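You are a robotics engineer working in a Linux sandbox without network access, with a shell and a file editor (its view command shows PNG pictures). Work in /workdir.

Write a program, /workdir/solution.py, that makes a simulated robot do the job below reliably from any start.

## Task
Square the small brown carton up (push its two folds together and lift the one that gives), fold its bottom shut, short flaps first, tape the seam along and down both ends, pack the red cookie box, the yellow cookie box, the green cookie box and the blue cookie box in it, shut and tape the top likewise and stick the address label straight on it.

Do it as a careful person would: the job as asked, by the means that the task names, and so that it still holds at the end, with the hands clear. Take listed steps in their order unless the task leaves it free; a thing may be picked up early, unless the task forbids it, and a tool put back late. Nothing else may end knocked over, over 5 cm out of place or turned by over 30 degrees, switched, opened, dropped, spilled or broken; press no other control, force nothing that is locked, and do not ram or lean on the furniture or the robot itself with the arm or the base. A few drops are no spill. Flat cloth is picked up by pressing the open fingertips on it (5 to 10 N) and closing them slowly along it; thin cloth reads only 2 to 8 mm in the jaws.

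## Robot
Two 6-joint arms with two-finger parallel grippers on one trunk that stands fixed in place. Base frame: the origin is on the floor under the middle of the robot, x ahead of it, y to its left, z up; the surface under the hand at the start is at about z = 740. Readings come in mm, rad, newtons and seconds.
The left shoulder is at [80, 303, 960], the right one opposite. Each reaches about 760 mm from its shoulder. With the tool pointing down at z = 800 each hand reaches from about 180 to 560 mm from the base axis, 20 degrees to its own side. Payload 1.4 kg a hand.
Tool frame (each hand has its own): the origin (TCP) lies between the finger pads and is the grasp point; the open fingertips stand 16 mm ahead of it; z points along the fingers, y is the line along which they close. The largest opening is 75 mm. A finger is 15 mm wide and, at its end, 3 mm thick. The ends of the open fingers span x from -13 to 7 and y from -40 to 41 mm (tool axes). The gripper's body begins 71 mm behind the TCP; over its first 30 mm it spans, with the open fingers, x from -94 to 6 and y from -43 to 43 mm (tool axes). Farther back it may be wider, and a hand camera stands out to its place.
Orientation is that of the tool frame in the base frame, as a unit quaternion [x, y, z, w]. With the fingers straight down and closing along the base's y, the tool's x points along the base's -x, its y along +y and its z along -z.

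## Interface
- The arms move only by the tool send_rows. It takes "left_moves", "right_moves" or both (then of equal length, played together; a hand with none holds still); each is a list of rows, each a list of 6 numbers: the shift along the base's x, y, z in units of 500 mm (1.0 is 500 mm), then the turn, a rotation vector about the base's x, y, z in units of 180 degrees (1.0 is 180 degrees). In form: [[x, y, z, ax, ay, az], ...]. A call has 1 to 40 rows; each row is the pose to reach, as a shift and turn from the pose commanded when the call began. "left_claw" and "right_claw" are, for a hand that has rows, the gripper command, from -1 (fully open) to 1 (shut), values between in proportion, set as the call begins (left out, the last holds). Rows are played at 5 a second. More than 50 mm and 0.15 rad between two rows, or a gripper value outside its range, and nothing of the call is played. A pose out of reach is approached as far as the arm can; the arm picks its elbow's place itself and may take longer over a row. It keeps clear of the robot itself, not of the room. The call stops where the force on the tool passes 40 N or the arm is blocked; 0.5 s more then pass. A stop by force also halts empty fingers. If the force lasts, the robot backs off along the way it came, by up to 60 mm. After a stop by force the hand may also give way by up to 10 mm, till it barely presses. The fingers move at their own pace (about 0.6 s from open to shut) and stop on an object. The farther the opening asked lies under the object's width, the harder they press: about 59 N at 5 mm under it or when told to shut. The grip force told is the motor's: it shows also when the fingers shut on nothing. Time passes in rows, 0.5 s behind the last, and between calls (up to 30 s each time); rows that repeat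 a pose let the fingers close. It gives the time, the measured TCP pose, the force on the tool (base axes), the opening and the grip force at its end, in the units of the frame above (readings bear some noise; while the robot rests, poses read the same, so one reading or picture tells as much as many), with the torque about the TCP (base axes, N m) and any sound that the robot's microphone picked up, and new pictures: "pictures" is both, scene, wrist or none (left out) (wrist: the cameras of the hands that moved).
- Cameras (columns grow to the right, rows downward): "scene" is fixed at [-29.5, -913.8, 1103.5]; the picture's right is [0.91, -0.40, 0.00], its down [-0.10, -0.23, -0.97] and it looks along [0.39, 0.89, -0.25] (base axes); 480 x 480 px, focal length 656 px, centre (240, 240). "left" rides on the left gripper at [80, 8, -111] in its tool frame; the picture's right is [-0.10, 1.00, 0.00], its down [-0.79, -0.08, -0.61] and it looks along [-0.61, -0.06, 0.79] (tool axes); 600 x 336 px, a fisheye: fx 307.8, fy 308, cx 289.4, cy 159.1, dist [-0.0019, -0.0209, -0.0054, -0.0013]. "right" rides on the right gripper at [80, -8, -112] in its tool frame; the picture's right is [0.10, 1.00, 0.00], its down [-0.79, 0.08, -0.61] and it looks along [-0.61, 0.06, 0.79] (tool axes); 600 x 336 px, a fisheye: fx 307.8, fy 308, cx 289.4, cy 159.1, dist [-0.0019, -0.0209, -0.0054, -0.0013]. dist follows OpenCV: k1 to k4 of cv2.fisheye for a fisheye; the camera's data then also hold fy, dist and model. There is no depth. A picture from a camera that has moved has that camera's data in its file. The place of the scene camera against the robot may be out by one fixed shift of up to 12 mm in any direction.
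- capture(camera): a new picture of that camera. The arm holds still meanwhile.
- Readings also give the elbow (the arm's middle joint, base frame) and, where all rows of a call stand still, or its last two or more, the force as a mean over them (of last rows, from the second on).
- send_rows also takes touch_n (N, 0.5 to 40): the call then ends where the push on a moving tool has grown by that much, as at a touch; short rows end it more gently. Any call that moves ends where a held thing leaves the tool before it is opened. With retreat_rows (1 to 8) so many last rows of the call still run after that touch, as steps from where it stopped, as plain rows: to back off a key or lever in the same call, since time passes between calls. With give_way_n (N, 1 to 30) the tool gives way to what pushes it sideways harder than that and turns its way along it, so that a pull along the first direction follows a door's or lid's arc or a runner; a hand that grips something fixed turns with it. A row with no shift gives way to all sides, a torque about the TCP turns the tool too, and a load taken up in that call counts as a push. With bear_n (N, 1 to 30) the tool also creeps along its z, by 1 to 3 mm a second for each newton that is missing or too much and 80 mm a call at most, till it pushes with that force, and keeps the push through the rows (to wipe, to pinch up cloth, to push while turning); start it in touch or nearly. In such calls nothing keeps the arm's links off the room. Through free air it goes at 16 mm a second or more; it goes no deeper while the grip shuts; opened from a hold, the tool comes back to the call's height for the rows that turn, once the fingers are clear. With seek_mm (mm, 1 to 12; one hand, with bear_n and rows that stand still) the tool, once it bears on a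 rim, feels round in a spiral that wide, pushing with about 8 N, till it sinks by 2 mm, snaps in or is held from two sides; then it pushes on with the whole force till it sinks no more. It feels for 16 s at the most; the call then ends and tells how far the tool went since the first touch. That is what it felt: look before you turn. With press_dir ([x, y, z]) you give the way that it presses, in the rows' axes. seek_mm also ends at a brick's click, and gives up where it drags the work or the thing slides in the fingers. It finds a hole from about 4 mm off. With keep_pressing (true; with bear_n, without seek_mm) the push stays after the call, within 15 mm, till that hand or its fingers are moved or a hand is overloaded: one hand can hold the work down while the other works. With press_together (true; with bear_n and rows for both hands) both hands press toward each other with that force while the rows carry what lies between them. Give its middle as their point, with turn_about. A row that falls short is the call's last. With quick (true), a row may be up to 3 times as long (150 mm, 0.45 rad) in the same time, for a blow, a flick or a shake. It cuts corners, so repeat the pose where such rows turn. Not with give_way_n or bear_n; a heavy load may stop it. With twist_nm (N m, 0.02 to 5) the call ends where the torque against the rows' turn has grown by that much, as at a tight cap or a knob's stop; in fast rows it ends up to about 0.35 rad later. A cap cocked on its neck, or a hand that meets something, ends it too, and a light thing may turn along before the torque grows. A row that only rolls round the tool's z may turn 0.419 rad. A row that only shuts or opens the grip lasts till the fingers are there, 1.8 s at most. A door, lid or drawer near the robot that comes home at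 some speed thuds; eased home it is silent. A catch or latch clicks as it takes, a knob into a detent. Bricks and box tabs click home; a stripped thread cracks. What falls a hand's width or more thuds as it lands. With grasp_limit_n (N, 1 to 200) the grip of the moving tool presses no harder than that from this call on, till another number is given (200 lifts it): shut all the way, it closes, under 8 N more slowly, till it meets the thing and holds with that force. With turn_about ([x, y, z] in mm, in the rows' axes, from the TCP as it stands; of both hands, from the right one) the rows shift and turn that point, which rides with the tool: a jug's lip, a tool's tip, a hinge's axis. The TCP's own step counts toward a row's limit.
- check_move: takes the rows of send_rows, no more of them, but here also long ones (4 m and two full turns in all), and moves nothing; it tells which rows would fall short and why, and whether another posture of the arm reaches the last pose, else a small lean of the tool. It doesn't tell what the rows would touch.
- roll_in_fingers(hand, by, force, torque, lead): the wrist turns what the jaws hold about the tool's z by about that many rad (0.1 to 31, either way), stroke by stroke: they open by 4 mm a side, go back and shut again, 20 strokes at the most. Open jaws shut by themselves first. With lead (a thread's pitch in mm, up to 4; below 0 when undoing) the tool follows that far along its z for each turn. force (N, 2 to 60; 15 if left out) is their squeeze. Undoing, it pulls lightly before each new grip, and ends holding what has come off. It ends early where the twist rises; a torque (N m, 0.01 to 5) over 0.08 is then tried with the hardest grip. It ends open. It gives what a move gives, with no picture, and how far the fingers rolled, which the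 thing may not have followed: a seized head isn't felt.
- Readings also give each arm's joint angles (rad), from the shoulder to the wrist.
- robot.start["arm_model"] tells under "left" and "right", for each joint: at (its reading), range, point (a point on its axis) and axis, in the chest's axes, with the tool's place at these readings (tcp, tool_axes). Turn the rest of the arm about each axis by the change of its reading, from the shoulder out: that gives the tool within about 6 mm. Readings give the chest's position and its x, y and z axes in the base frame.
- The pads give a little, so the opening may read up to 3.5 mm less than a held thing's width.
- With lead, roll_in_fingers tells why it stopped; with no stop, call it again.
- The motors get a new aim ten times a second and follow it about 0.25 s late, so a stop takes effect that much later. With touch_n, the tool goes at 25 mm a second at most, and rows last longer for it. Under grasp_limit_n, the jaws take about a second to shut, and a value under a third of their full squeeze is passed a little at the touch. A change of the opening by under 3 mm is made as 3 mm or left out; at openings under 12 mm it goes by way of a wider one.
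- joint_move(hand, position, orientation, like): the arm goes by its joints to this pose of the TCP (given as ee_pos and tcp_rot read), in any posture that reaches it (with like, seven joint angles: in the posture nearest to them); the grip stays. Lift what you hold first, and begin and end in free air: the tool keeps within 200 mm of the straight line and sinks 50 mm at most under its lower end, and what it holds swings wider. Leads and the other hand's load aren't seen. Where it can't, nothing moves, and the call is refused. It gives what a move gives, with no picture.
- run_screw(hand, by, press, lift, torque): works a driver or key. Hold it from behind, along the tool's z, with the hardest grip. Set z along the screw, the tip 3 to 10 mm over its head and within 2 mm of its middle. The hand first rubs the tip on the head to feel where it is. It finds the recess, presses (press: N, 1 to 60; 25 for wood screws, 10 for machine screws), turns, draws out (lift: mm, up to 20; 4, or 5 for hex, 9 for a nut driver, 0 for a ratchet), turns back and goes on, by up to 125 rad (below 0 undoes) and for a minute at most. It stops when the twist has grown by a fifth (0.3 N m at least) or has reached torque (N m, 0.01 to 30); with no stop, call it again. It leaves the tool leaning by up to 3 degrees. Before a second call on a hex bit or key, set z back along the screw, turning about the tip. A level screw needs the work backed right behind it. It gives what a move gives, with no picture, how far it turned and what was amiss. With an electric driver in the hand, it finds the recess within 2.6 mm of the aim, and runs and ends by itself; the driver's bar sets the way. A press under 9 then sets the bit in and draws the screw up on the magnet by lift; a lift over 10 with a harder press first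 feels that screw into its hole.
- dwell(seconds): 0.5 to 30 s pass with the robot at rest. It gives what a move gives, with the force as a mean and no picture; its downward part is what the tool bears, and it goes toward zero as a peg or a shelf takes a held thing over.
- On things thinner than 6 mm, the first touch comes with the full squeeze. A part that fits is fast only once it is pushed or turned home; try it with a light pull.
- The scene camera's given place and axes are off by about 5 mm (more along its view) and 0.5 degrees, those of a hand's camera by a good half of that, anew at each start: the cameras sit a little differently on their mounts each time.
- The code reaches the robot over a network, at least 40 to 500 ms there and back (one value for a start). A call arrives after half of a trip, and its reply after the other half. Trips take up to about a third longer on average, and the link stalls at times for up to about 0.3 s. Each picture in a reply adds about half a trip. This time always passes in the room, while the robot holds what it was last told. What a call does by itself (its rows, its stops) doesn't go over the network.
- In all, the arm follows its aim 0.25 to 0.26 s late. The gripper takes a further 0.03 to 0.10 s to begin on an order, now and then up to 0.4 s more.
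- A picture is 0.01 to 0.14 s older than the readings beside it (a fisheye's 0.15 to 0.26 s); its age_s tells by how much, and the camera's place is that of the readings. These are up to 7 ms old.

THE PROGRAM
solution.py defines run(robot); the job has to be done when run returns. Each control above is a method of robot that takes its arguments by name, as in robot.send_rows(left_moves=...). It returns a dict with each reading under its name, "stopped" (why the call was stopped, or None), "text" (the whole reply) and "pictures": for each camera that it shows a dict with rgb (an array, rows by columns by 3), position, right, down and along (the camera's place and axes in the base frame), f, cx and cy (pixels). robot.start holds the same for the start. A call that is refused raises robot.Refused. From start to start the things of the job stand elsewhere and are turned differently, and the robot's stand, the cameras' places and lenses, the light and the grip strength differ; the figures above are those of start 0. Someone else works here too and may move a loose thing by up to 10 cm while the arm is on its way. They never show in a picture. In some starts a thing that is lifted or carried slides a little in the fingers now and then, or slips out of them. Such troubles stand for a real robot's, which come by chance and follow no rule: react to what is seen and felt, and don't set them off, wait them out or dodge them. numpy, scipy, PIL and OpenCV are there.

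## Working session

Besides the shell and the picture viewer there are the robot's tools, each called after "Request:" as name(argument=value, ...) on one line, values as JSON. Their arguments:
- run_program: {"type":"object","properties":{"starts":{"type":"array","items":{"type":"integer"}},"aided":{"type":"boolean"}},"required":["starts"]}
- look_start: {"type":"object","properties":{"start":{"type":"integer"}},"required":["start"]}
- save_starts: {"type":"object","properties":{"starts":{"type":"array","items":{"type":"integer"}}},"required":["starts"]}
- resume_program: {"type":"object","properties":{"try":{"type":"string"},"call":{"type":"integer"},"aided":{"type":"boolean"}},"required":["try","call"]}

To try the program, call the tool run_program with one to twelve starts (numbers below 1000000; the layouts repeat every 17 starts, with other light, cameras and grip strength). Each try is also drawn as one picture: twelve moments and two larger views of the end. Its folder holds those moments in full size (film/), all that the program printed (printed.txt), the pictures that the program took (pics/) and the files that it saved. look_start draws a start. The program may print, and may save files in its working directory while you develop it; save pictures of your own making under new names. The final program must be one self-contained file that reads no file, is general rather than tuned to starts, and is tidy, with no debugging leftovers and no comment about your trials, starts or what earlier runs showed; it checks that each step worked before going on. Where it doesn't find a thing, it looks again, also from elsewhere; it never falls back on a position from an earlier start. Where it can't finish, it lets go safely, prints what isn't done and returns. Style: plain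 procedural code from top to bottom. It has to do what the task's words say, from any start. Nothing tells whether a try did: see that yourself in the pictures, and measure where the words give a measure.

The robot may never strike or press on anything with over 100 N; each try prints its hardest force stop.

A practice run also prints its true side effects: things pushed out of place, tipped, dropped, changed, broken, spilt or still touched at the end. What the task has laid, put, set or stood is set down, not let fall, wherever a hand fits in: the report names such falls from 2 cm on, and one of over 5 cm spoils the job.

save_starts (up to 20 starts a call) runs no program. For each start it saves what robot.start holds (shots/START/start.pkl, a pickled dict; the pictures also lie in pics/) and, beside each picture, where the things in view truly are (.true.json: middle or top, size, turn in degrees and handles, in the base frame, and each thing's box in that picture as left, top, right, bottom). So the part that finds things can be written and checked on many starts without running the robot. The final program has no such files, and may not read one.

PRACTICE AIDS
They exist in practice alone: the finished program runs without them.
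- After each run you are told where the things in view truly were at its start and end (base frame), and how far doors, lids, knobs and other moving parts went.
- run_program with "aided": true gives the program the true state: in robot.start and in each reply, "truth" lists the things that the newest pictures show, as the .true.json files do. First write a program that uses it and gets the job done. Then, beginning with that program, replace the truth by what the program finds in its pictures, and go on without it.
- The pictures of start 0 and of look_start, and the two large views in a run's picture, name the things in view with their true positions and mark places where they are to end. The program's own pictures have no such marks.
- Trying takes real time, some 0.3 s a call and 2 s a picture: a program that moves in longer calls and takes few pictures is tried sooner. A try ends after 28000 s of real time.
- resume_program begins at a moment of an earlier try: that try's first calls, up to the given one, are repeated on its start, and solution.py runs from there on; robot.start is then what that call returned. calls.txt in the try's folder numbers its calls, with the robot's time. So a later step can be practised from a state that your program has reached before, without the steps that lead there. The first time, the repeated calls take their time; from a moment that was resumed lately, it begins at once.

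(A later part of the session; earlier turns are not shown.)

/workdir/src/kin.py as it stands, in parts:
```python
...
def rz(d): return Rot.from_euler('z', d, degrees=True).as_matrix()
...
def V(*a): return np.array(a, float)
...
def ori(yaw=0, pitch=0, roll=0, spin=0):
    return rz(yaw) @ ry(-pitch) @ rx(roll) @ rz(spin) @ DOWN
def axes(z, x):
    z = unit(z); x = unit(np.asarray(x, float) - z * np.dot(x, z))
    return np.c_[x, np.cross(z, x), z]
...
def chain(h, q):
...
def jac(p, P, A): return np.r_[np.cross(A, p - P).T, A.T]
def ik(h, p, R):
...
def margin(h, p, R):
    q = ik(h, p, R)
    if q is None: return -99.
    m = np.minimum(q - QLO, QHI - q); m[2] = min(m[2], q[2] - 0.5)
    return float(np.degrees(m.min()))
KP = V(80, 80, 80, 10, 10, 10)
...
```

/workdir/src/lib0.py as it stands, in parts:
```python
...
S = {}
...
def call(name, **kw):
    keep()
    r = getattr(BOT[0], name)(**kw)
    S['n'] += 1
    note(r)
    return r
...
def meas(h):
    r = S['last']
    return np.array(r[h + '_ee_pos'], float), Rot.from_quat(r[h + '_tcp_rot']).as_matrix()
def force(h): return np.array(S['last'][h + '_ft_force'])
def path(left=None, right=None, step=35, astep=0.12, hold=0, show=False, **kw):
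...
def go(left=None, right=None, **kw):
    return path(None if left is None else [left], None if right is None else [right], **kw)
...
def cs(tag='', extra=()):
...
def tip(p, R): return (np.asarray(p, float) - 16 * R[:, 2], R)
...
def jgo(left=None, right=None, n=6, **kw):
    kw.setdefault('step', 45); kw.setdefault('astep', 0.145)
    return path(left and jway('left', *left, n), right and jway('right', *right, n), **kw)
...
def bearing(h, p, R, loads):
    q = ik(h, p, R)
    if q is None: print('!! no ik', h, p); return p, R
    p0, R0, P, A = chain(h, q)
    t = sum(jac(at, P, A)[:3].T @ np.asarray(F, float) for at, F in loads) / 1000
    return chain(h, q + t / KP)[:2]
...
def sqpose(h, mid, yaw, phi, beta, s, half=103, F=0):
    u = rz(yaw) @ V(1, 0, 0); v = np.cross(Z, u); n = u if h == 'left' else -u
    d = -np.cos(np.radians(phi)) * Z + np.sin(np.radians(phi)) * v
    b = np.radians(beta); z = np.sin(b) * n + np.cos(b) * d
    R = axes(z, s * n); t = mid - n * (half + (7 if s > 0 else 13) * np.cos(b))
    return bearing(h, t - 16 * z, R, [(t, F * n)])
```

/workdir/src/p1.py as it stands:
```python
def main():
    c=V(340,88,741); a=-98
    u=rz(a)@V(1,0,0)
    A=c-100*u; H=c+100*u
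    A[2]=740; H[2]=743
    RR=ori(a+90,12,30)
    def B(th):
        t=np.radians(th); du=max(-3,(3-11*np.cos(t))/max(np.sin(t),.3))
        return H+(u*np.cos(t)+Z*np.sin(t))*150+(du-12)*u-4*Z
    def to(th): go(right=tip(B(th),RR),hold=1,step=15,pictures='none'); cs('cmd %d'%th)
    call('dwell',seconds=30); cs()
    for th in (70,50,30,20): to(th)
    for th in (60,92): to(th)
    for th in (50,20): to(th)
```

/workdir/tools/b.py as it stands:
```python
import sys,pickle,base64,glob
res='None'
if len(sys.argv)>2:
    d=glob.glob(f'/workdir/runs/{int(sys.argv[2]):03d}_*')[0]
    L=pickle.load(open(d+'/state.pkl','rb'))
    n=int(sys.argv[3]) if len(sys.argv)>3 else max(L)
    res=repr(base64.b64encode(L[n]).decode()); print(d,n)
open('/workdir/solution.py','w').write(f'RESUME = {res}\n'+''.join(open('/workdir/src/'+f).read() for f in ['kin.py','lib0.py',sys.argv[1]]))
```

```bash
cd /workdir; python3 - <<'E'
s=open('src/p1.py').read()
s=s[:s.index("    call('dwell'")]+'''    def off(): go(right=tip(H+u*175+Z*165,RR),hold=3,step=10); cs('off')
    call('dwell',seconds=30); cs()
    off()
    call('dwell',seconds=10); cs()
    th=S['T']['c right wall']['now']
    go(right=tip(B(th)+25*u+25*Z,RR)); to(th); to(th-20)
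    go(right=tip(B(th)+25*u+25*Z,RR),hold=3,step=8); cs('off')
    to(th); to(th+20)
    go(right=tip(B(th)+35*u+35*Z,RR),hold=3,step=8); cs('off')
'''
open('src/p1.py','w').write(s)
E
python3 tools/b.py p1.py 23 16
```

```text
/workdir/runs/023_start0 16
```

Request:
resume_program(try="023_start0", call=16, aided=true)

```text
start 0: the program ran to its end; ended at 83 s after 10 calls; force stops 0; side effects: none; picture: runs/030_start0/film.png
truly, at the start (base frame, mm): small brown carton middle [350.0, 84.0, 741.0], turned -99.0 degrees; red cookie box middle [305.0, 311.0, 759.0], turned -77.0 degrees; small brown carton inside top [306.0, 91.0, 818.0], turned -99.0 degrees; yellow cookie box middle [413.0, 425.0, 759.0], turned -144.0 degrees; green cookie box middle [437.0, 292.0, 759.0], turned -54.0 degrees; blue cookie box middle [534.0, 454.0, 759.0], turned 179.0 degrees; address label middle [371.0, -434.0, 815.0], turned -90.0 degrees; small brown carton back bottom flap middle [239.0, -50.0, 750.0], turned to 0.0 degrees (shut 90.0, open 0.0); small brown carton back wall middle [326.0, -64.0, 750.0], turned to 178.0 degrees (shut 90.0, open 0.0); small brown carton right wall middle [322.0, -89.0, 744.0], turned to 2.0 degrees (shut 90.0, open 0.0); small brown carton front bottom flap middle [263.0, 98.0, 741.0], turned to 0.0 degrees (shut 90.0, open 0.0); small brown carton left bottom flap middle [271.0, 122.0, 748.0], turned to 0.0 degrees (shut 90.0, open 0.0); small brown carton left wall middle [354.0, 108.0, 748.0], turned to 2.0 degrees (shut 90.0, open 0.0); small brown carton back top flap middle [413.0, -78.0, 750.0], turned to 0.0 degrees (shut 90.0, open 0.0); small brown carton right top flap middle [405.0, -103.0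, 744.0], turned to -0.0 degrees (shut 90.0, open 0.0); small brown carton front top flap middle [437.0, 70.0, 741.0], turned to 0.0 degrees (shut 90.0, open 0.0)
truly, at the end (base frame, mm): small brown carton middle [339.0, 88.0, 741.0], turned -99.0 degrees; red cookie box middle [305.0, 311.0, 759.0], turned -77.0 degrees; small brown carton inside top [295.0, 95.0, 818.0], turned -99.0 degrees; yellow cookie box middle [413.0, 425.0, 759.0], turned -144.0 degrees; green cookie box middle [437.0, 292.0, 759.0], turned -54.0 degrees; blue cookie box middle [534.0, 454.0, 759.0], turned 179.0 degrees; address label middle [371.0, -434.0, 815.0], turned -90.0 degrees; small brown carton left wall middle [345.0, 122.0, 779.0], turned to 27.0 degrees (shut 90.0, open 0.0); small brown carton left top flap middle [428.0, 108.0, 779.0], turned to 0.0 degrees (shut 90.0, open 0.0); small brown carton left bottom flap middle [261.0, 135.0, 779.0], turned to 0.0 degrees (shut 90.0, open 0.0); small brown carton back wall middle [318.0, -44.0, 813.0], turned to 153.0 degrees (shut 90.0, open 0.0); small brown carton front top flap middle [426.0, 74.0, 742.0], turned to 0.0 degrees (shut 90.0, open 0.0); small brown carton right wall middle [313.0, -78.0, 776.0], turned to 27.0 degrees (shut 90.0, open 0.0); small brown carton front bottom flap middle [252.0, 102.0, 742.0], turned to 0.7 degrees (shut 90.0, open 0.0); small brown carton back top flap middle [405.0, -58.0, 813.0], turned to 0.0 degrees (shut 90.0, open 0.0); small brown carton back bottom flap middle [231.0, -30.0, 813.0], turned to 0.0 degrees (shut 90.0, open 0.0)
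truly, parts that move: small brown carton back bottom flap turns from 90 (shut) to 0 (open) degrees: 0 at the start, 0 to 0 on the way, 0 at the end; small brown carton back wall turns from 90 (shut) to 0 (open) degrees: 178 at the start, 88.9 to 178 on the way, 153 at the end; small brown carton right wall turns from 90 (shut) to 0 (open) degrees: 2 at the start, 2 to 91.1 on the way, 27 at the end; small brown carton front bottom flap turns from 90 (shut) to 0 (open) degrees: 0 at the start, 0 to 0.8 on the way, 0.7 at the end; small brown carton left bottom flap turns from 90 (shut) to 0 (open) degrees: 0 at the start, 0 to 0 on the way, 0 at the end; small brown carton left wall turns from 90 (shut) to 0 (open) degrees: 2 at the start, 2 to 91.1 on the way, 27 at the end; small brown carton back top flap turns from 90 (shut) to 0 (open) degrees: 0 at the start, 0 to 0 on the way, 0 at the end; small brown carton right top flap turns from 90 (shut) to 0 (open) degrees: -0 at the start, -0 to -0 on the way, -0 at the end
#17  c [340, 88, 743] y-98 t1 th=91.1 
#18 off c [339, 88, 741] y-99 t0 th=41.3 
#19  c [339, 88, 741] y-99 t0 th=41.3 
#21 cmd 41 c [339, 88, 741] y-99 t0 th=39.3 
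#22 cmd 21 c [339, 87, 756] y-99 t8 th=27.1 
#23 off c [339, 88, 741] y-99 t0 th=27 
#24 cmd 41 c [339, 88, 741] y-99 t0 th=27 
#25 cmd 61 c [339, 88, 741] y-99 t0 th=27 
#26 off c [339, 88, 741] y-99 t0 th=27 
calls 26
```

```bash
cd /workdir
cat >> src/kin.py <<'E'
def handpts(w=0):
    P = []
    for z, t, xb in ((16, 2.5, -8), (5, 3.5, -13), (-7, 4.5, -18), (-29, 13.5, -27), (-50, 23, -36), (-70, 25, -45)):
        for s in (1, -1):
            for y in (w / 2, min(43, w / 2 + t)):
                P += [(7, s * y, z), (xb, s * y, z)]
    for z in (-71, -101):
        P += [(x, y, z) for x in (-94, -60, -27, 6) for y in (-43, 0, 43)]
    for z in (-120, -150, -180):
        P += [(-44 + 33 * np.cos(a), 33 * np.sin(a), z) for a in np.arange(8) * np.pi / 4]
    P += [(x, 0, -120) for x in (10, 35, 60)]
    P += [(90 + a, b, -124 + c) for a, b, c in ((22, 0, 0), (-22, 0, 0), (0, 24, 0), (0, -24, 0), (0, 0, 22), (0, 0, -22))]
    return np.array(P, float)
def boxdist(P, c, R, half):
    d = np.abs((P - c) @ R) - half
    return np.linalg.norm(np.maximum(d, 0), axis=1) + np.minimum(d.max(1), 0)
def shelf(p, R, w=0):
    return float(boxdist(p + handpts(w) @ R.T, V(0, 0, 835), np.eye(3), V(160, 490, 25)).min())
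E
cat > tools/sq.py <<'E'
import sys; sys.path.insert(0,'src')
from kin import *
Z=V(0,0,1)
def sq(h,mid,yaw,phi,beta,s,half=103):
    u=rz(yaw)@V(1,0,0); v=np.cross(Z,u); n=u if h=='left' else -u
    d=-np.cos(np.radians(phi))*Z+np.sin(np.radians(phi))*v
    z=np.sin(np.radians(beta))*n+np.cos(np.radians(beta))*d
    R=axes(z,s*n)
    return mid-n*half-16*z,R
def K(h,p,R):
    q=ik(h,p,R); p0,R0,P,A=chain(h,q); J=jac(p0+16*R0[:,2],P,A)[:3]/1000
    return 1/np.diag(J@np.diag(1/KP)@J.T)/1000
np.set_printoptions(precision=2)
phis=(150,120,90,60,45,30,0,-30,-45,-60,-90)
print(phis)
for mid in (V(380,0,820),V(380,0,880),V(340,0,870),V(430,0,870)):
  for beta in (70,78,85):
    for s in (1,-1):
        h='left'
        print(mid,beta,s,[int(margin(h,*sq(h,mid,-90,phi,beta,s))) for phi in phis],K(h,*sq(h,mid,-90,45,beta,s)),K(h,*sq(h,mid,-90,-45,beta,s)), [int((lambda p,R:(p+handpts(60)@R.T)[:,2].min()-740)(*sq(h,mid,-90,phi,beta,s))) for phi in (45,-45)])
E
python3 tools/sq.py
```

```text
(150, 120, 90, 60, 45, 30, 0, -30, -45, -60, -90)
[380.   0. 820.] 70 1 [-74, -52, -23, 12, 19, 19, 18, 17, 16, 9, -22] [0.23 0.75 0.28] [0.26 0.75 0.27] [8, 8]
[380.   0. 820.] 70 -1 [-74, -64, -45, -4, 19, 23, 19, 15, 14, -2, -47] [0.18 0.42 0.2 ] [0.23 0.43 0.23] [37, 37]
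[380.   0. 820.] 78 1 [-69, -45, -17, 11, 11, 10, 10, 9, 8, 8, -16] [0.24 0.78 0.32] [0.29 0.78 0.28] [-2, -2]
[380.   0. 820.] 78 -1 [-70, -59, -39, -3, 14, 13, 10, 8, 7, 6, -38] [0.18 0.52 0.23] [0.25 0.53 0.22] [21, 21]
[380.   0. 820.] 85 1 [-57, -35, -12, 4, 4, 4, 3, 2, 1, 1, -11] [0.24 0.74 0.38] [0.39 0.74 0.23] [-11, -11]
[380.   0. 820.] 85 -1 [-62, -51, -33, -6, 6, 5, 4, 2, 1, 0, -31] [0.19 0.62 0.28] [0.29 0.66 0.21] [8, 8]
[380.   0. 880.] 70 1 [-71, -46, -14, 19, 19, 19, 18, 17, 16, 2, -27] [0.24 0.75 0.27] [0.29 0.75 0.27] [68, 68]
[380.   0. 880.] 70 -1 [-74, -62, -35, 13, 19, 23, 19, 15, 10, -10, -48] [0.19 0.42 0.18] [0.26 0.43 0.23] [97, 97]
[380.   0. 880.] 78 1 [-64, -38, -8, 11, 11, 10, 10, 9, 8, 8, -21] [0.25 0.78 0.3 ] [0.32 0.78 0.27] [57, 57]
[380.   0. 880.] 78 -1 [-70, -55, -29, 13, 14, 13, 10, 8, 7, 0, -41] [0.2  0.52 0.22] [0.28 0.53 0.22] [81, 81]
[380.   0. 880.] 85 1 [-51, -27, -4, 4, 4, 4, 3, 2, 1, 1, -17] [0.25 0.74 0.37] [0.44 0.74 0.22] [48, 48]
[380.   0. 880.] 85 -1 [-60, -46, -23, 6, 6, 5, 4, 2, 1, 0, -35] [0.2  0.62 0.26] [0.33 0.66 0.2 ] [68, 68]
[340.   0. 870.] 70 1 [-80, -57, -26, 13, 19, 19, 18, 17, 16, 11, -17] [0.23 0.97 0.31] [0.28 0.97 0.29] [58, 58]
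[340.   0. 870.] 70 -1 [-82, -73, -53, 1, 9, 18, 19, 15, 14, 0, -36] [0.19 0.48 0.19] [0.25 0.5  0.24] [87, 87]
[340.   0. 870.] 78 1 [-73, -48, -19, 11, 11, 11, 10, 9, 8, 8, -12] [0.25 1.02 0.35] [0.31 1.02 0.29] [47, 47]
[340.   0. 870.] 78 -1 [-78, -67, -44, 0, 12, 14, 11, 8, 7, 6, -30] [0.19 0.62 0.24] [0.27 0.64 0.24] [71, 71]
[340.   0. 870.] 85 1 [-59, -37, -14, 4, 4, 4, 2, -1, -1, 1, -8] [0.24 0.95 0.44] [0.45 0.96 0.23] [38, 38]
[340.   0. 870.] 85 -1 [-68, -57, -37, -5, 6, 6, 4, 2, 1, 0, -25] [0.19 0.77 0.3 ] [0.31 0.85 0.22] [58, 58]
[430.   0. 870.] 70 1 [-61, -36, -5, 19, 19, 18, 18, 17, 10, -6, -37] [0.24 0.57 0.24] [0.3  0.57 0.24] [58, 58]
[430.   0. 870.] 70 -1 [-64, -50, -23, 21, 24, 22, 18, 15, 0, -25, -99] [0.19 0.36 0.17] [0.27 0.36 0.21] [87, 87]
[430.   0. 870.] 78 1 [-55, -29, 0, 11, 11, 10, 10, 9, 8, 1, -31] [0.26 0.58 0.26] [0.32 0.58 0.24] [47, 47]
[430.   0. 870.] 78 -1 [-60, -44, -18, 14, 13, 12, 10, 8, 7, -13, -62] [0.2  0.43 0.2 ] [0.29 0.43 0.2 ] [71, 71]
[430.   0. 870.] 85 1 [-43, -20, 3, 4, 4, 4, 3, 2, 1, 1, -26] [0.26 0.56 0.31] [0.43 0.56 0.21] [38, 38]
[430.   0. 870.] 85 -1 [-51, -36, -13, 6, 5, 5, 3, 2, 1, 1, -49] [0.2  0.49 0.23] [0.34 0.51 0.19] [58, 58]
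```

```bash
cd /workdir; cat >> src/lib0.py <<'E'
def seq(L, **k): return path([x['left'] for x in L], [x['right'] for x in L], **k)
def SQ(mid, a, phi, half=103, F=0, beta=52): return {h: sqpose(h, mid, a, phi, beta, 1, half, F) for h in ('left', 'right')}
def rep(w=30):
    o = ''
    for h in ('left', 'right'):
        p, R = meas(h); o += ' %s %s F%s' % (h[0], p + 16 * R[:, 2], force(h))
    print(o); cs()
def centre():
    T = S['T']; a = V(*T['c left wall']['centre']); b = V(*T['c right wall']['centre'])
    return (a + b) / 2, np.degrees(np.arctan2(*(b - a)[1::-1]))
E
cat > src/p1.py <<'E'
def main():
    R=ori(0,10,-35)
    go(left=tip(V(350,245,880),R),left_claw=-.6)
    path(left=[tip(V(350,240,790),R),tip(V(352,140,790),R)],step=15,hold=1); cs()
    go(left=tip(V(350,200,880),R),pictures='scene')
    mid,a=centre(); mid[2]=832; print(mid,a)
    jgo(**SQ(mid+Z*50,a,45,150),left_claw=-.6,right_claw=-.6); cs()
    seq([SQ(mid,a,45,125)],hold=1,pictures='scene'); rep()
    F=7
    seq([SQ(mid,a,45,103,f) for f in (0,F)],hold=2,step=8); rep()
    for dz in (15,40):
        seq([SQ(mid+Z*dz,a,45,103,F)],hold=1,step=10); rep()
    m2=V(350,10,905)
    seq([SQ(m2,-90,30,103,F)],hold=1,step=15,pictures='scene'); rep()
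    seq([SQ(m2,-90,p,103,F) for p in (15,0,-15,-30,-45)],hold=2,step=15,astep=.08,pictures='scene'); rep()
    m2[2]=860
    seq([SQ(m2,-90,-45,103,F)],hold=2,step=8,pictures='scene'); rep()
    seq([SQ(m2,-90,-45,103,1),SQ(m2,-90,-45,135)],hold=2,step=8,pictures='scene'); cs(); print(centre())
E
python3 tools/b.py p1.py 24 30
```

```text
/workdir/runs/024_start0 30
```

Request:
resume_program(try="024_start0", call=30, aided=true)

```text
start 0: the program ran to its end; ended at 73 s after 12 calls; force stops 0; side effects: none; picture: runs/031_start0/film.png
truly, at the start (base frame, mm): small brown carton middle [350.0, 84.0, 741.0], turned -99.0 degrees; red cookie box middle [305.0, 311.0, 759.0], turned -77.0 degrees; small brown carton inside top [306.0, 91.0, 818.0], turned -99.0 degrees; yellow cookie box middle [413.0, 425.0, 759.0], turned -144.0 degrees; green cookie box middle [437.0, 292.0, 759.0], turned -54.0 degrees; blue cookie box middle [534.0, 454.0, 759.0], turned 179.0 degrees; address label middle [371.0, -434.0, 815.0], turned -90.0 degrees; small brown carton back bottom flap middle [239.0, -50.0, 750.0], turned to 0.0 degrees (shut 90.0, open 0.0); small brown carton back wall middle [326.0, -64.0, 750.0], turned to 178.0 degrees (shut 90.0, open 0.0); small brown carton right wall middle [322.0, -89.0, 744.0], turned to 2.0 degrees (shut 90.0, open 0.0); small brown carton front bottom flap middle [263.0, 98.0, 741.0], turned to 0.0 degrees (shut 90.0, open 0.0); small brown carton left bottom flap middle [271.0, 122.0, 748.0], turned to 0.0 degrees (shut 90.0, open 0.0); small brown carton left wall middle [354.0, 108.0, 748.0], turned to 2.0 degrees (shut 90.0, open 0.0); small brown carton back top flap middle [413.0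, -78.0, 750.0], turned to 0.0 degrees (shut 90.0, open 0.0); small brown carton right top flap middle [405.0, -103.0, 744.0], turned to -0.0 degrees (shut 90.0, open 0.0); small brown carton front top flap middle [437.0, 70.0, 741.0], turned to 0.0 degrees (shut 90.0, open 0.0)
truly, at the end (base frame, mm): small brown carton middle [207.0, 63.0, 865.0], turned -85.0 degrees; red cookie box middle [306.0, 314.0, 759.0], turned -78.0 degrees; yellow cookie box middle [413.0, 425.0, 759.0], turned -144.0 degrees; green cookie box middle [438.0, 297.0, 759.0], turned -52.0 degrees; blue cookie box middle [534.0, 454.0, 759.0], turned 179.0 degrees; address label middle [371.0, -434.0, 815.0], turned -90.0 degrees; small brown carton left wall middle [269.0, 134.0, 865.0], turned to 60.3 degrees (shut 90.0, open 0.0); small brown carton right wall middle [285.0, -69.0, 865.0], turned to 60.3 degrees (shut 90.0, open 0.0); small brown carton right top flap middle [285.0, -69.0, 781.0], turned to -0.0 degrees (shut 90.0, open 0.0); small brown carton left top flap middle [269.0, 134.0, 781.0], turned to -1.3 degrees (shut 90.0, open 0.0); small brown carton left bottom flap middle [268.0, 133.0, 950.0], turned to 1.5 degrees (shut 90.0, open 0.0); small brown carton right bottom flap middle [286.0, -68.0, 950.0], turned to 1.4 degrees (shut 90.0, open 0.0); small brown carton back wall middle [347.0, 2.0, 865.0], turned to 119.7 degrees (shut 90.0, open 0.0); small brown carton back top flap middle [347.0, 2.0, 778.0], turned to 0.1 degrees (shut 90.0, open 0.0); small brown carton back bottom flap middle [347.0, 2.0, 953.0], turned to -0.1 degrees (shut 90.0, open 0.0); red tape gun middle [444.0, -260.0, 769.0], turned 20.0 degrees
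truly, parts that move: small brown carton back bottom flap turns from 90 (shut) to 0 (open) degrees: 0 at the start, -0.1 to 0 on the way, -0.1 at the end; small brown carton back wall turns from 90 (shut) to 0 (open) degrees: 178 at the start, 93.9 to 178 on the way, 119.7 at the end; small brown carton right wall turns from 90 (shut) to 0 (open) degrees: 2 at the start, 2 to 86.1 on the way, 60.3 at the end; small brown carton front bottom flap turns from 90 (shut) to 0 (open) degrees: 0 at the start, -0.2 to 1.2 on the way, -0.2 at the end; small brown carton left bottom flap turns from 90 (shut) to 0 (open) degrees: 0 at the start, 0 to 3.2 on the way, 1.5 at the end; small brown carton left wall turns from 90 (shut) to 0 (open) degrees: 2 at the start, 2 to 86.1 on the way, 60.3 at the end; small brown carton back top flap turns from 90 (shut) to 0 (open) degrees: 0 at the start, 0 to 0.1 on the way, 0.1 at the end; small brown carton right top flap turns from 90 (shut) to 0 (open) degrees: -0 at the start, -0 to -0 on the way, -0 at the end
#32  c [343, 54, 741] y-98 t0 th=57.1 Fb=1 Lb=1 Lt=1 
[337.5  13.5 832. ] -97.65065095535941
#34  c [352, 47, 741] y-105 t0 th=54.5 Lb=1 Lt=1 
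 l [357.9 143.4 836.7] F[0.6 1.  1.5] r [ 316.4 -115.1  831.9] F[ 0.5 -1.6  2.8]
#35  c [376, 91, 742] y-109 t0 th=49 Lb=2 Lt=1 
 l [351.3 116.9 837.9] F[1.5 4.3 1.6] r [310.6 -91.1 820.6] F[-0.4 -2.9 -1.6]
#36  c [371, 69, 742] y-107 t0 th=48.7 Lb=3 Lt=1 
 l [349.2 115.8 849. ] F[ 1.1  2.1 -0.5] r [319.6 -87.8 850.3] F[ 0.5 -3.6 -1.3]
#37  c [372, 67, 754] y-105 t7 th=46.6 Lb=3 Lt=1 
 l [342.4 113.4 871.9] F[ 0.6  1.5 -1.4] r [319.3 -84.5 878.7] F[ 0.3 -1.  -2.1]
#38  c [363, 58, 763] y-104 t11 th=51 Lb=2 Lt=1 
 l [341.1 110.1 907.9] F[-0.3  1.7 -2. ] r [339.5 -89.  902.9] F[-1.5 -0.5 -2.4]
#39  c [340, 65, 783] y-95 t16 th=54.5 Lb=3 Lt=1 
 l [352.  107.2 913.4] F[-1.8  0.3  0. ] r [348.9 -87.1 911.3] F[-1.2  0.2  0. ]
#40  c [227, 87, 863] y-87 t78 th=51.8 Lb=2 Lt=-1 Rb=1 
 l [355.  106.9 871.8] F[-0.2  0.4  0.4] r [352.4 -85.8 871.2] F[-0.6  0.3  1.4]
#41  c [212, 73, 865] y-84 t90 th=55.6 Lb=2 Lt=-1 Rb=1 
#42  c [207, 63, 865] y-85 t90 th=60.3 Lb=2 Lt=-1 Rb=1 
(array([277. ,  32.5, 865. ]), np.float64(-85.49339311623169))
calls 42
```

```bash
cd /workdir
cat > src/p1.py <<'E'
def main():
    c0=V(350,87,740); a0=-100; c1=V(385,5,740); a1=-90
    def frame(th):
        s=np.clip((th-7)/63,0,1); a=a0+(a1-a0)*s; return c0+(c1-c0)*s,rz(a)@V(1,0,0),a
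    def B(th):
        c,u,a=frame(th)
        t=np.radians(th); du=max(-3,(3-11*np.cos(t))/max(np.sin(t),.3))
        return c+100*u+3*Z+(u*np.cos(t)+Z*np.sin(t))*150+(du-12)*u-4*Z
    def right(th,h,f,dz=0):
        c,u,a=frame(th); b=B(th)
        return bearing('right',*tip(b-dz*Z,ori(a+90,12,30)),[(b,-h*u-f*Z)])
    def left(th,F):
        c,u,a=frame(th); A=c-100*u
        return bearing('left',*tip(A-3*u-2*Z,ori(a+90,8,-35)),[(A,F*u)])
    for th,h,f,F in ((14,12,1,12),(22,9,1.5,10),(35,7,2,8),(50,5,2.5,5),(70,4,3,4),(85,3,5,3),(96,3,10,3)):
        go(left=left(th,F),right=right(th,h,f,5*(th>90)),hold=1,step=8); cs('cmd %d'%th)
    c,u,a=frame(90); A=c-100*u
    path(left=[tip(A-50*u+Z*70,ori(0,8,-35)),tip(A-150*u+Z*170,ori(0,20,-35))],hold=1); cs('left off')
    for th,h,f in ((108,1.5,8),(120,1,6),(135,1,4),(139,1,4)):
        go(right=right(th,h,f,4),hold=1,step=10); cs('cmd %d'%th)
    path(right=[right(th,0,0) for th in (135,120,105,92)]+[tip(B(92)+40*u+25*Z,ori(0,12,30))],step=10); cs()
    mid,a=centre(); mid[2]=832; print(mid,a)
    jgo(**SQ(mid+Z*40,a,45,155),left_claw=-.6,right_claw=-.6); cs()
    seq([SQ(mid,a,45,125)],hold=1,pictures='scene'); rep()
    F=9
    seq([SQ(mid,a,45,103,f) for f in (0,F)],hold=2,step=8); rep()
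    for dz in (15,40):
        seq([SQ(mid+Z*dz,a,45,103,F)],hold=1,step=10); rep()
    m2=V(350,5,905)
    seq([SQ(m2,-90,30,103,F)],hold=1,step=15,pictures='scene'); rep()
    seq([SQ(m2,-90,p,103,F) for p in (15,0,-15,-30,-45)],hold=2,step=15,astep=.08,pictures='scene'); rep()
    m2[2]=860
    seq([SQ(m2,-90,-45,103,F)],hold=2,step=8,pictures='scene'); rep()
    seq([SQ(m2,-90,-45,103,1),SQ(m2,-90,-45,135)],hold=2,step=8,pictures='scene'); cs(); print(centre())
E
python3 tools/b.py p1.py 22 10
```

```text
/workdir/runs/022_start0 10
```

Request:
resume_program(try="022_start0", call=10, aided=true)

```text
start 0: the program ran to its end; ended at 56 s after 22 calls; force stops 0; side effects: post carton back is still touched; picture: runs/032_start0/film.png
truly, at the start (base frame, mm): small brown carton middle [350.0, 84.0, 741.0], turned -99.0 degrees; red cookie box middle [305.0, 311.0, 759.0], turned -77.0 degrees; small brown carton inside top [306.0, 91.0, 818.0], turned -99.0 degrees; yellow cookie box middle [413.0, 425.0, 759.0], turned -144.0 degrees; green cookie box middle [437.0, 292.0, 759.0], turned -54.0 degrees; blue cookie box middle [534.0, 454.0, 759.0], turned 179.0 degrees; address label middle [371.0, -434.0, 815.0], turned -90.0 degrees; small brown carton back bottom flap middle [239.0, -50.0, 750.0], turned to 0.0 degrees (shut 90.0, open 0.0); small brown carton back wall middle [326.0, -64.0, 750.0], turned to 178.0 degrees (shut 90.0, open 0.0); small brown carton right wall middle [322.0, -89.0, 744.0], turned to 2.0 degrees (shut 90.0, open 0.0); small brown carton front bottom flap middle [263.0, 98.0, 741.0], turned to 0.0 degrees (shut 90.0, open 0.0); small brown carton left bottom flap middle [271.0, 122.0,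 748.0], turned to 0.0 degrees (shut 90.0, open 0.0); small brown carton left wall middle [354.0, 108.0, 748.0], turned to 2.0 degrees (shut 90.0, open 0.0); small brown carton back top flap middle [413.0, -78.0, 750.0], turned to 0.0 degrees (shut 90.0, open 0.0); small brown carton right top flap middle [405.0, -103.0, 744.0], turned to -0.0 degrees (shut 90.0, open 0.0); small brown carton front top flap middle [437.0, 70.0, 741.0], turned to 0.0 degrees (shut 90.0, open 0.0)
truly, at the end (base frame, mm): small brown carton middle [374.0, 71.0, 767.0], turned -97.0 degrees; red cookie box middle [305.0, 311.0, 759.0], turned -77.0 degrees; small brown carton inside top [328.0, 57.0, 841.0], turned -97.0 degrees; yellow cookie box middle [413.0, 425.0, 759.0], turned -144.0 degrees; green cookie box middle [437.0, 292.0, 759.0], turned -54.0 degrees; blue cookie box middle [534.0, 454.0, 759.0], turned 179.0 degrees; address label middle [371.0, -434.0, 815.0], turned -90.0 degrees; small brown carton left wall middle [378.0, 104.0, 835.0], turned to 47.1 degrees (shut 90.0, open 0.0); small brown carton left bottom flap middle [295.0, 115.0, 835.0], turned to 0.0 degrees (shut 90.0, open 0.0); small brown carton back wall middle [358.0, -56.0, 850.0], turned to 132.9 degrees (shut 90.0, open 0.0); small brown carton right wall middle [354.0, -89.0, 782.0], turned to 47.1 degrees (shut 90.0, open 0.0); small brown carton back bottom flap middle [271.0, -45.0, 850.0], turned to 0.1 degrees (shut 90.0, open 0.0); small brown carton right bottom flap middle [270.0, -79.0, 782.0], turned to 0.4 degrees (shut 90.0, open 0.0); small brown carton left top flap middle [462.0, 94.0, 835.0], turned to 0.0 degrees (shut 90.0, open 0.0); small brown carton back top flap middle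 [446.0, -66.0, 850.0], turned to -0.0 degrees (shut 90.0, open 0.0); small brown carton right top flap middle [438.0, -100.0, 782.0], turned to -0.0 degrees (shut 90.0, open 0.0)
truly, parts that move: small brown carton back bottom flap turns from 90 (shut) to 0 (open) degrees: 0 at the start, 0 to 0.1 on the way, 0.1 at the end; small brown carton back wall turns from 90 (shut) to 0 (open) degrees: 178 at the start, 45 to 178 on the way, 132.9 at the end; small brown carton right wall turns from 90 (shut) to 0 (open) degrees: 2 at the start, 2 to 135 on the way, 47.1 at the end; small brown carton front bottom flap turns from 90 (shut) to 0 (open) degrees: 0 at the start, 0 to 0 on the way, 0 at the end; small brown carton left bottom flap turns from 90 (shut) to 0 (open) degrees: 0 at the start, 0 to 0 on the way, 0 at the end; small brown carton left wall turns from 90 (shut) to 0 (open) degrees: 2 at the start, 2 to 135 on the way, 47.1 at the end; small brown carton back top flap turns from 90 (shut) to 0 (open) degrees: 0 at the start, 0 to 0 on the way, -0 at the end; small brown carton right top flap turns from 90 (shut) to 0 (open) degrees: -0 at the start, -0 to -0 on the way, -0 at the end
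#11 cmd 14 c [350, 85, 741] y-100 t0 th=11.3 
#12 cmd 22 c [354, 72, 741] y-100 t0 th=16.9 
#13 cmd 35 c [362, 60, 742] y-97 t0 th=29.1 
#14 cmd 50 c [372, 43, 742] y-94 t0 th=44.5 
#15 cmd 70 c [384, 16, 742] y-90 t0 th=65.4 
#16 cmd 85 c [384, 15, 742] y-90 t1 th=82.6 
#17 cmd 96 c [384, 15, 743] y-90 t1 th=97.8 
#18 left off c [382, 14, 741] y-89 t0 th=97.8 
#19 cmd 108 c [382, 14, 741] y-89 t0 th=109.6 
#20 cmd 120 c [382, 14, 741] y-89 t0 th=120.8 
#21 cmd 135 c [382, 5, 741] y-89 t0 th=135 
#22 cmd 139 c [382, 6, 741] y-89 t0 th=135 
#23  c [382, 4, 741] y-89 t0 th=83.2 
[382.5  -4.5 832. ] -88.58905917961727
#24  c [382, 4, 741] y-89 t0 th=83.2 
 l [380.9 125.4 835.6] F[-0.7  0.6  1.9] r [ 387.2 -135.4  836.4] F[ 0.2 -1.4  0.3]
#25  c [382, 4, 741] y-89 t0 th=83.2 
 l [378.9 101.  835.8] F[0.3 8.7 0.6] r [ 383.2 -109.7  835.6] F[-0.1 -7.8  0. ]
#26  c [395, -4, 746] y-89 t3 th=88.1 
 l [377.8 100.9 847.2] F[ 1.2  9.  -1.8] r [ 383.4 -109.6  846.6] F[ 0.8 -9.2 -0.4]
#27  c [395, -4, 746] y-89 t3 th=88.1 
 l [378.3 100.6 873.6] F[ 0.7  6.7 -1.7] r [ 380.7 -109.5  869.2] F[ 0.  -6.7 -1.9]
#28  c [395, 0, 742] y-91 t0 th=88.1 
 l [339.4 101.3 908.4] F[-0.2  0.2 -1.1] r [339.  -90.4 909.6] F[ 0.1  0.6 -0.9]
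#29  c [361, 8, 741] y-92 t0 th=85 
 l [351.   97.6 915.2] F[-1.1 -1.2  1. ] r [356.7 -84.3 927.8] F[-0.9 -0.7  3.6]
#30  c [361, 8, 741] y-92 t0 th=84.5 
 l [357.3 101.5 874.6] F[1.3 4.8 0.4] r [370.9 -84.4 929.9] F[-4.4 -4.5 18.6]
#31  c [361, 8, 745] y-93 t4 th=85 
#32  c [374, 71, 767] y-97 t15 th=47.1 
(array([366. ,   7.5, 808.5]), np.float64(-97.088475678146))
calls 32
```

```bash
cd /workdir
cat > src/p1.py <<'E'
def main():
    def SQ(mid,a,phi,half=103,F=0): return {h: sqpose(h, mid, a, phi, 62, -1, half, F) for h in ('left', 'right')}
    mid,a=centre(); mid[2]=826; print(mid,a)
    go(right=(meas('right')[0]+V(0,-40,20),meas('right')[1]))
    jgo(**SQ(mid+Z*40,a,45,165),left_claw=-.6,right_claw=-.6); cs()
    seq([SQ(mid,a,45,125)],hold=1,pictures='scene'); rep()
    F=6.5
    seq([SQ(mid,a,45,103,f) for f in (0,F)],hold=2,step=8); rep()
    for dz in (15,40):
        seq([SQ(mid+Z*dz,a,45,103,F)],hold=1,step=10); rep()
    if S['now']['c']['centre'][2]<760: return
    m2=V(350,5,905)
    seq([SQ(m2,-90,30,103,F)],hold=1,step=15,pictures='scene'); rep()
    seq([SQ(m2,-90,p,103,F) for p in (15,0,-15,-30,-45)],hold=2,step=15,astep=.08,pictures='scene'); rep()
    m2[2]=860
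    seq([SQ(m2,-90,-45,103,F)],hold=2,step=8,pictures='scene'); rep()
    seq([SQ(m2,-90,-45,103,1),SQ(m2,-90,-45,135)],hold=2,step=8,pictures='scene'); cs(); print(centre())
E
python3 tools/b.py p1.py 32 23
```

```text
/workdir/runs/032_start0 23
```

Request:
resume_program(try="032_start0", call=23, aided=true)

```text
start 0: the program ran to its end; ended at 47 s after 6 calls; force stops 0; side effects: post carton right is still touched; post carton left is still touched; picture: runs/033_start0/film.png
truly, at the start (base frame, mm): small brown carton middle [350.0, 84.0, 741.0], turned -99.0 degrees; red cookie box middle [305.0, 311.0, 759.0], turned -77.0 degrees; small brown carton inside top [306.0, 91.0, 818.0], turned -99.0 degrees; yellow cookie box middle [413.0, 425.0, 759.0], turned -144.0 degrees; green cookie box middle [437.0, 292.0, 759.0], turned -54.0 degrees; blue cookie box middle [534.0, 454.0, 759.0], turned 179.0 degrees; address label middle [371.0, -434.0, 815.0], turned -90.0 degrees; small brown carton back bottom flap middle [239.0, -50.0, 750.0], turned to 0.0 degrees (shut 90.0, open 0.0); small brown carton back wall middle [326.0, -64.0, 750.0], turned to 178.0 degrees (shut 90.0, open 0.0); small brown carton right wall middle [322.0, -89.0, 744.0], turned to 2.0 degrees (shut 90.0, open 0.0); small brown carton front bottom flap middle [263.0, 98.0, 741.0], turned to 0.0 degrees (shut 90.0, open 0.0); small brown carton left bottom flap middle [271.0, 122.0, 748.0], turned to 0.0 degrees (shut 90.0, open 0.0); small brown carton left wall middle [354.0, 108.0, 748.0], turned to 2.0 degrees (shut 90.0, open 0.0); small brown carton back top flap middle [413.0, -78.0, 750.0], turned to 0.0 degrees (shut 90.0, open 0.0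); small brown carton right top flap middle [405.0, -103.0, 744.0], turned to -0.0 degrees (shut 90.0, open 0.0); small brown carton front top flap middle [437.0, 70.0, 741.0], turned to 0.0 degrees (shut 90.0, open 0.0)
truly, at the end (base frame, mm): small brown carton middle [378.0, -3.0, 759.0], turned -89.0 degrees; red cookie box middle [305.0, 311.0, 759.0], turned -77.0 degrees; small brown carton inside top [333.0, 10.0, 834.0], turned -89.0 degrees; green cookie box middle [437.0, 292.0, 759.0], turned -54.0 degrees; blue cookie box middle [534.0, 454.0, 759.0], turned 179.0 degrees; address label middle [371.0, -434.0, 815.0], turned -90.0 degrees; small brown carton right wall middle [379.0, -103.0, 853.0], turned to 79.6 degrees (shut 90.0, open 0.0); small brown carton left wall middle [375.0, 97.0, 818.0], turned to 79.6 degrees (shut 90.0, open 0.0); small brown carton right bottom flap middle [295.0, -105.0, 853.0], turned to -0.0 degrees (shut 90.0, open 0.0); small brown carton left bottom flap middle [291.0, 95.0, 818.0], turned to 0.0 degrees (shut 90.0, open 0.0); small brown carton right top flap middle [464.0, -101.0, 854.0], turned to -0.0 degrees (shut 90.0, open 0.0); small brown carton left top flap middle [460.0, 99.0, 819.0], turned to 0.0 degrees (shut 90.0, open 0.0); small brown carton back wall middle [377.0, -3.0, 912.0], turned to 100.4 degrees (shut 90.0, open 0.0); small brown carton back bottom flap middle [289.0, -5.0, 912.0], turned to 0.0 degrees (shut 90.0, open 0.0); small brown carton back top flap middle [465.0, -1.0, 913.0], turned to 0.0 degrees (shut 90.0, open 0.0); small brown carton front bottom flap middle [290.0, -5.0, 759.0], turned to 0.1 degrees (shut 90.0, open 0.0)
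truly, parts that move: small brown carton back bottom flap turns from 90 (shut) to 0 (open) degrees: 0 at the start, 0 to 0 on the way, 0 at the end; small brown carton back wall turns from 90 (shut) to 0 (open) degrees: 178 at the start, 45 to 178 on the way, 100.4 at the end; small brown carton right wall turns from 90 (shut) to 0 (open) degrees: 2 at the start, 2 to 135 on the way, 79.6 at the end; small brown carton front bottom flap turns from 90 (shut) to 0 (open) degrees: 0 at the start, 0 to 0.1 on the way, 0.1 at the end; small brown carton left bottom flap turns from 90 (shut) to 0 (open) degrees: 0 at the start, 0 to 0 on the way, 0 at the end; small brown carton left wall turns from 90 (shut) to 0 (open) degrees: 2 at the start, 2 to 135 on the way, 79.6 at the end; small brown carton back top flap turns from 90 (shut) to 0 (open) degrees: 0 at the start, 0 to 0 on the way, 0 at the end; small brown carton right top flap turns from 90 (shut) to 0 (open) degrees: -0 at the start, -0 to -0 on the way, -0 at the end
[382.5  -4.5 826. ] -88.58905917961727
#25  c [382, 4, 741] y-89 t0 th=83.2 
 l [379.4 127.2 829. ] F[-0.3  1.   2.2] r [ 387.  -136.4  831. ] F[-0.2 -0.9  1.1]
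#26  c [382, 4, 741] y-89 t0 th=83.2 
 l [375.7 101.3 828.1] F[-1.   5.5  0.6] r [ 382.6 -109.4  830.4] F[ 0.3 -4.4  0.4]
#27  c [378, -2, 742] y-88 t0 th=89.5 
 l [374.2 101.  840.3] F[ 0.6  5.2 -1.7] r [ 381.1 -109.1  840.6] F[ 0.6 -4.1 -1.2]
#28  c [378, -4, 746] y-89 t3 th=87.9 
 l [374.8  98.9 865.7] F[-0.4  4.  -0.8] r [ 380.4 -108.2  866.4] F[ 0.1 -4.4 -0.9]
#29  c [378, -3, 759] y-89 t10 th=79.6 
calls 29
```

```bash
cd /workdir; cat > src/p1.py <<'E'
def main():
    go(left=(V(300,380,980),ori(0,10)))
    for tag,R in (('end',ori(40,0)),('+x corner',ori(40,30)),('-x corner',ori(40,-12)),('-x corner30',ori(130,-30)),('side edge',ori(0,0,30)),('+x corner15',ori(40,12))):
        p=V(345,-5,749)
        if margin('right',*tip(p,R))<3: print('skip',tag); continue
        jgo(right=tip(p+50*Z,R),right_claw=1)
        go(right=tip(p,R)); N=7
        go(right=bearing('right',*tip(p,R),[(p,-N*Z)]),hold=1)
        o=tag+' '
        for d in (V(0,-45,0),V(0,35,0)):
            c0=V(*S['now']['c']['centre']); p0=meas('right')[0]
            go(right=bearing('right',*tip(p+d,R),[(p+d,-N*Z)]),step=10)
            o+=' | finger %s carton %s F %s'%((meas('right')[0]-p0)[:2],(V(*S['now']['c']['centre'])-c0)[:2],force('right'))
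        print(o)
        go(right=tip(p+d+Z*50,R))
E
python3 tools/b.py p1.py
```

```text
(no output)
```

Request:
run_program(starts=[0], aided=true)

```text
start 0: the program ran to its end; ended at 57 s after 37 calls; force stops 0; side effects: none; picture: runs/034_start0/film.png
truly, at the start (base frame, mm): small brown carton middle [350.0, 84.0, 741.0], turned -99.0 degrees; red cookie box middle [305.0, 311.0, 759.0], turned -77.0 degrees; small brown carton inside top [306.0, 91.0, 818.0], turned -99.0 degrees; yellow cookie box middle [413.0, 425.0, 759.0], turned -144.0 degrees; green cookie box middle [437.0, 292.0, 759.0], turned -54.0 degrees; blue cookie box middle [534.0, 454.0, 759.0], turned 179.0 degrees; address label middle [371.0, -434.0, 815.0], turned -90.0 degrees; small brown carton back bottom flap middle [239.0, -50.0, 750.0], turned to 0.0 degrees (shut 90.0, open 0.0); small brown carton back wall middle [326.0, -64.0, 750.0], turned to 178.0 degrees (shut 90.0, open 0.0); small brown carton right wall middle [322.0, -89.0, 744.0], turned to 2.0 degrees (shut 90.0, open 0.0); small brown carton front bottom flap middle [263.0, 98.0, 741.0], turned to 0.0 degrees (shut 90.0, open 0.0); small brown carton left bottom flap middle [271.0, 122.0, 748.0], turned to 0.0 degrees (shut 90.0, open 0.0); small brown carton left wall middle [354.0, 108.0, 748.0], turned to 2.0 degrees (shut 90.0, open 0.0); small brown carton back top flap middle [413.0, -78.0, 750.0], turned to 0.0 degrees (shut 90.0, open 0.0); small brown carton right top flap middle [405.0, -103.0, 744.0], turned to -0.0 degrees (shut 90.0, open 0.0); small brown carton front top flap middle [437.0, 70.0, 741.0], turned to 0.0 degrees (shut 90.0, open 0.0)
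truly, at the end (base frame, mm): small brown carton middle [403.0, 172.0, 745.0], turned -125.0 degrees; red cookie box middle [295.0, 322.0, 759.0], turned -75.0 degrees; small brown carton inside top [365.0, 195.0, 821.0], turned -125.0 degrees; yellow cookie box middle [413.0, 425.0, 759.0], turned -144.0 degrees; green cookie box middle [441.0, 307.0, 759.0], turned -43.0 degrees; blue cookie box middle [534.0, 454.0, 759.0], turned 179.0 degrees; address label middle [371.0, -434.0, 815.0], turned -90.0 degrees; small brown carton back wall middle [317.0, 49.0, 748.0], turned to 178.0 degrees (shut 90.0, open 0.0); small brown carton right wall middle [303.0, 28.0, 742.0], turned to 2.0 degrees (shut 90.0, open 0.0); small brown carton back top flap middle [389.0, -2.0, 748.0], turned to 0.0 degrees (shut 90.0, open 0.0); small brown carton right top flap middle [372.0, -20.0, 742.0], turned to 0.0 degrees (shut 90.0, open 0.0); small brown carton back bottom flap middle [245.0, 99.0, 748.0], turned to 0.0 degrees (shut 90.0, open 0.0); small brown carton right bottom flap middle [234.0, 77.0, 742.0], turned to 0.0 degrees (shut 90.0, open 0.0); small brown carton front top flap middle [475.0, 121.0, 745.0], turned to 0.5 degrees (shut 90.0, open 0.0); small brown carton left wall middle [418.0, 192.0, 752.0], turned to 2.0 degrees (shut 90.0, open 0.0); small brown carton left top flap middle [487.0, 144.0, 752.0], turned to -0.1 degrees (shut 90.0, open 0.0)
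truly, parts that move: small brown carton back bottom flap turns from 90 (shut) to 0 (open) degrees: 0 at the start, 0 to 0 on the way, 0 at the end; small brown carton back wall turns from 90 (shut) to 0 (open) degrees: 178 at the start, 178 to 178 on the way, 178 at the end; small brown carton right wall turns from 90 (shut) to 0 (open) degrees: 2 at the start, 2 to 2 on the way, 2 at the end; small brown carton front bottom flap turns from 90 (shut) to 0 (open) degrees: 0 at the start, 0 to 0 on the way, 0 at the end; small brown carton left bottom flap turns from 90 (shut) to 0 (open) degrees: 0 at the start, 0 to 0 on the way, 0 at the end; small brown carton left wall turns from 90 (shut) to 0 (open) degrees: 2 at the start, 2 to 2 on the way, 2 at the end; small brown carton back top flap turns from 90 (shut) to 0 (open) degrees: 0 at the start, 0 to 0 on the way, 0 at the end; small brown carton right top flap turns from 90 (shut) to 0 (open) degrees: -0 at the start, -0 to -0 on the way, 0 at the end
end  | finger [  5.7 -21.7] carton [  5. -19.] F [0.8 3.9 6.1] | finger [-4.8 36.1] carton [ 2. 28.] F [-3.2 -5.2  7.1]
+x corner  | finger [  2.4 -34.9] carton [ 22. -43.] F [1.  2.7 2.6] | finger [ 3.8 58.6] carton [22. 45.] F [-1.3 -2.7  7.4]
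!! margin right 0.13377723247347476 [0.8 1.4 0.5 1.4 1.6 0.1]
-x corner  | finger [  4.4 -21.7] carton [  1. -17.] F [1.1 4.6 7.8] | finger [-5.4 35.3] carton [-1. 34.] F [-2.1 -5.3  9.5]
!! margin right -99.0 None
#19 r at [347.8  28.  785.6] err [  0.3  -4.1 -29.1] [-0.8  0.2  0.1] F [ 3.2  2.6 -0.5] op 0.0
     right hand out of reach, approached as far as the arm can: row 3 (row 3: joint 4 at its end (1 is at the shoulder); short by 24.0 mm and 0.017 rad)
!! margin right -0.3440516388090723 [0.9 1.3 0.5 1.5 1.6 0. ]
-x corner30  | finger [  4.2 -19.8] carton [  1. -14.] F [-0.6  5.8  8. ] | finger [-4.6 33.8] carton [ 0. 25.] F [-1.  -4.9  5.8]
side edge  | finger [  3.4 -34.7] carton [ -5. -28.] F [1.7 2.2 2.4] | finger [-2.3 61.1] carton [ 7. 54.] F [-1.5 -3.   4.6]
+x corner15  | finger [  1.6 -32.3] carton [ -4. -16.] F [0.6 3.4 1.3] | finger [-4.1 49.2] carton [ 5. 32.] F [-2.  -4.4  4.4]
calls 37
```

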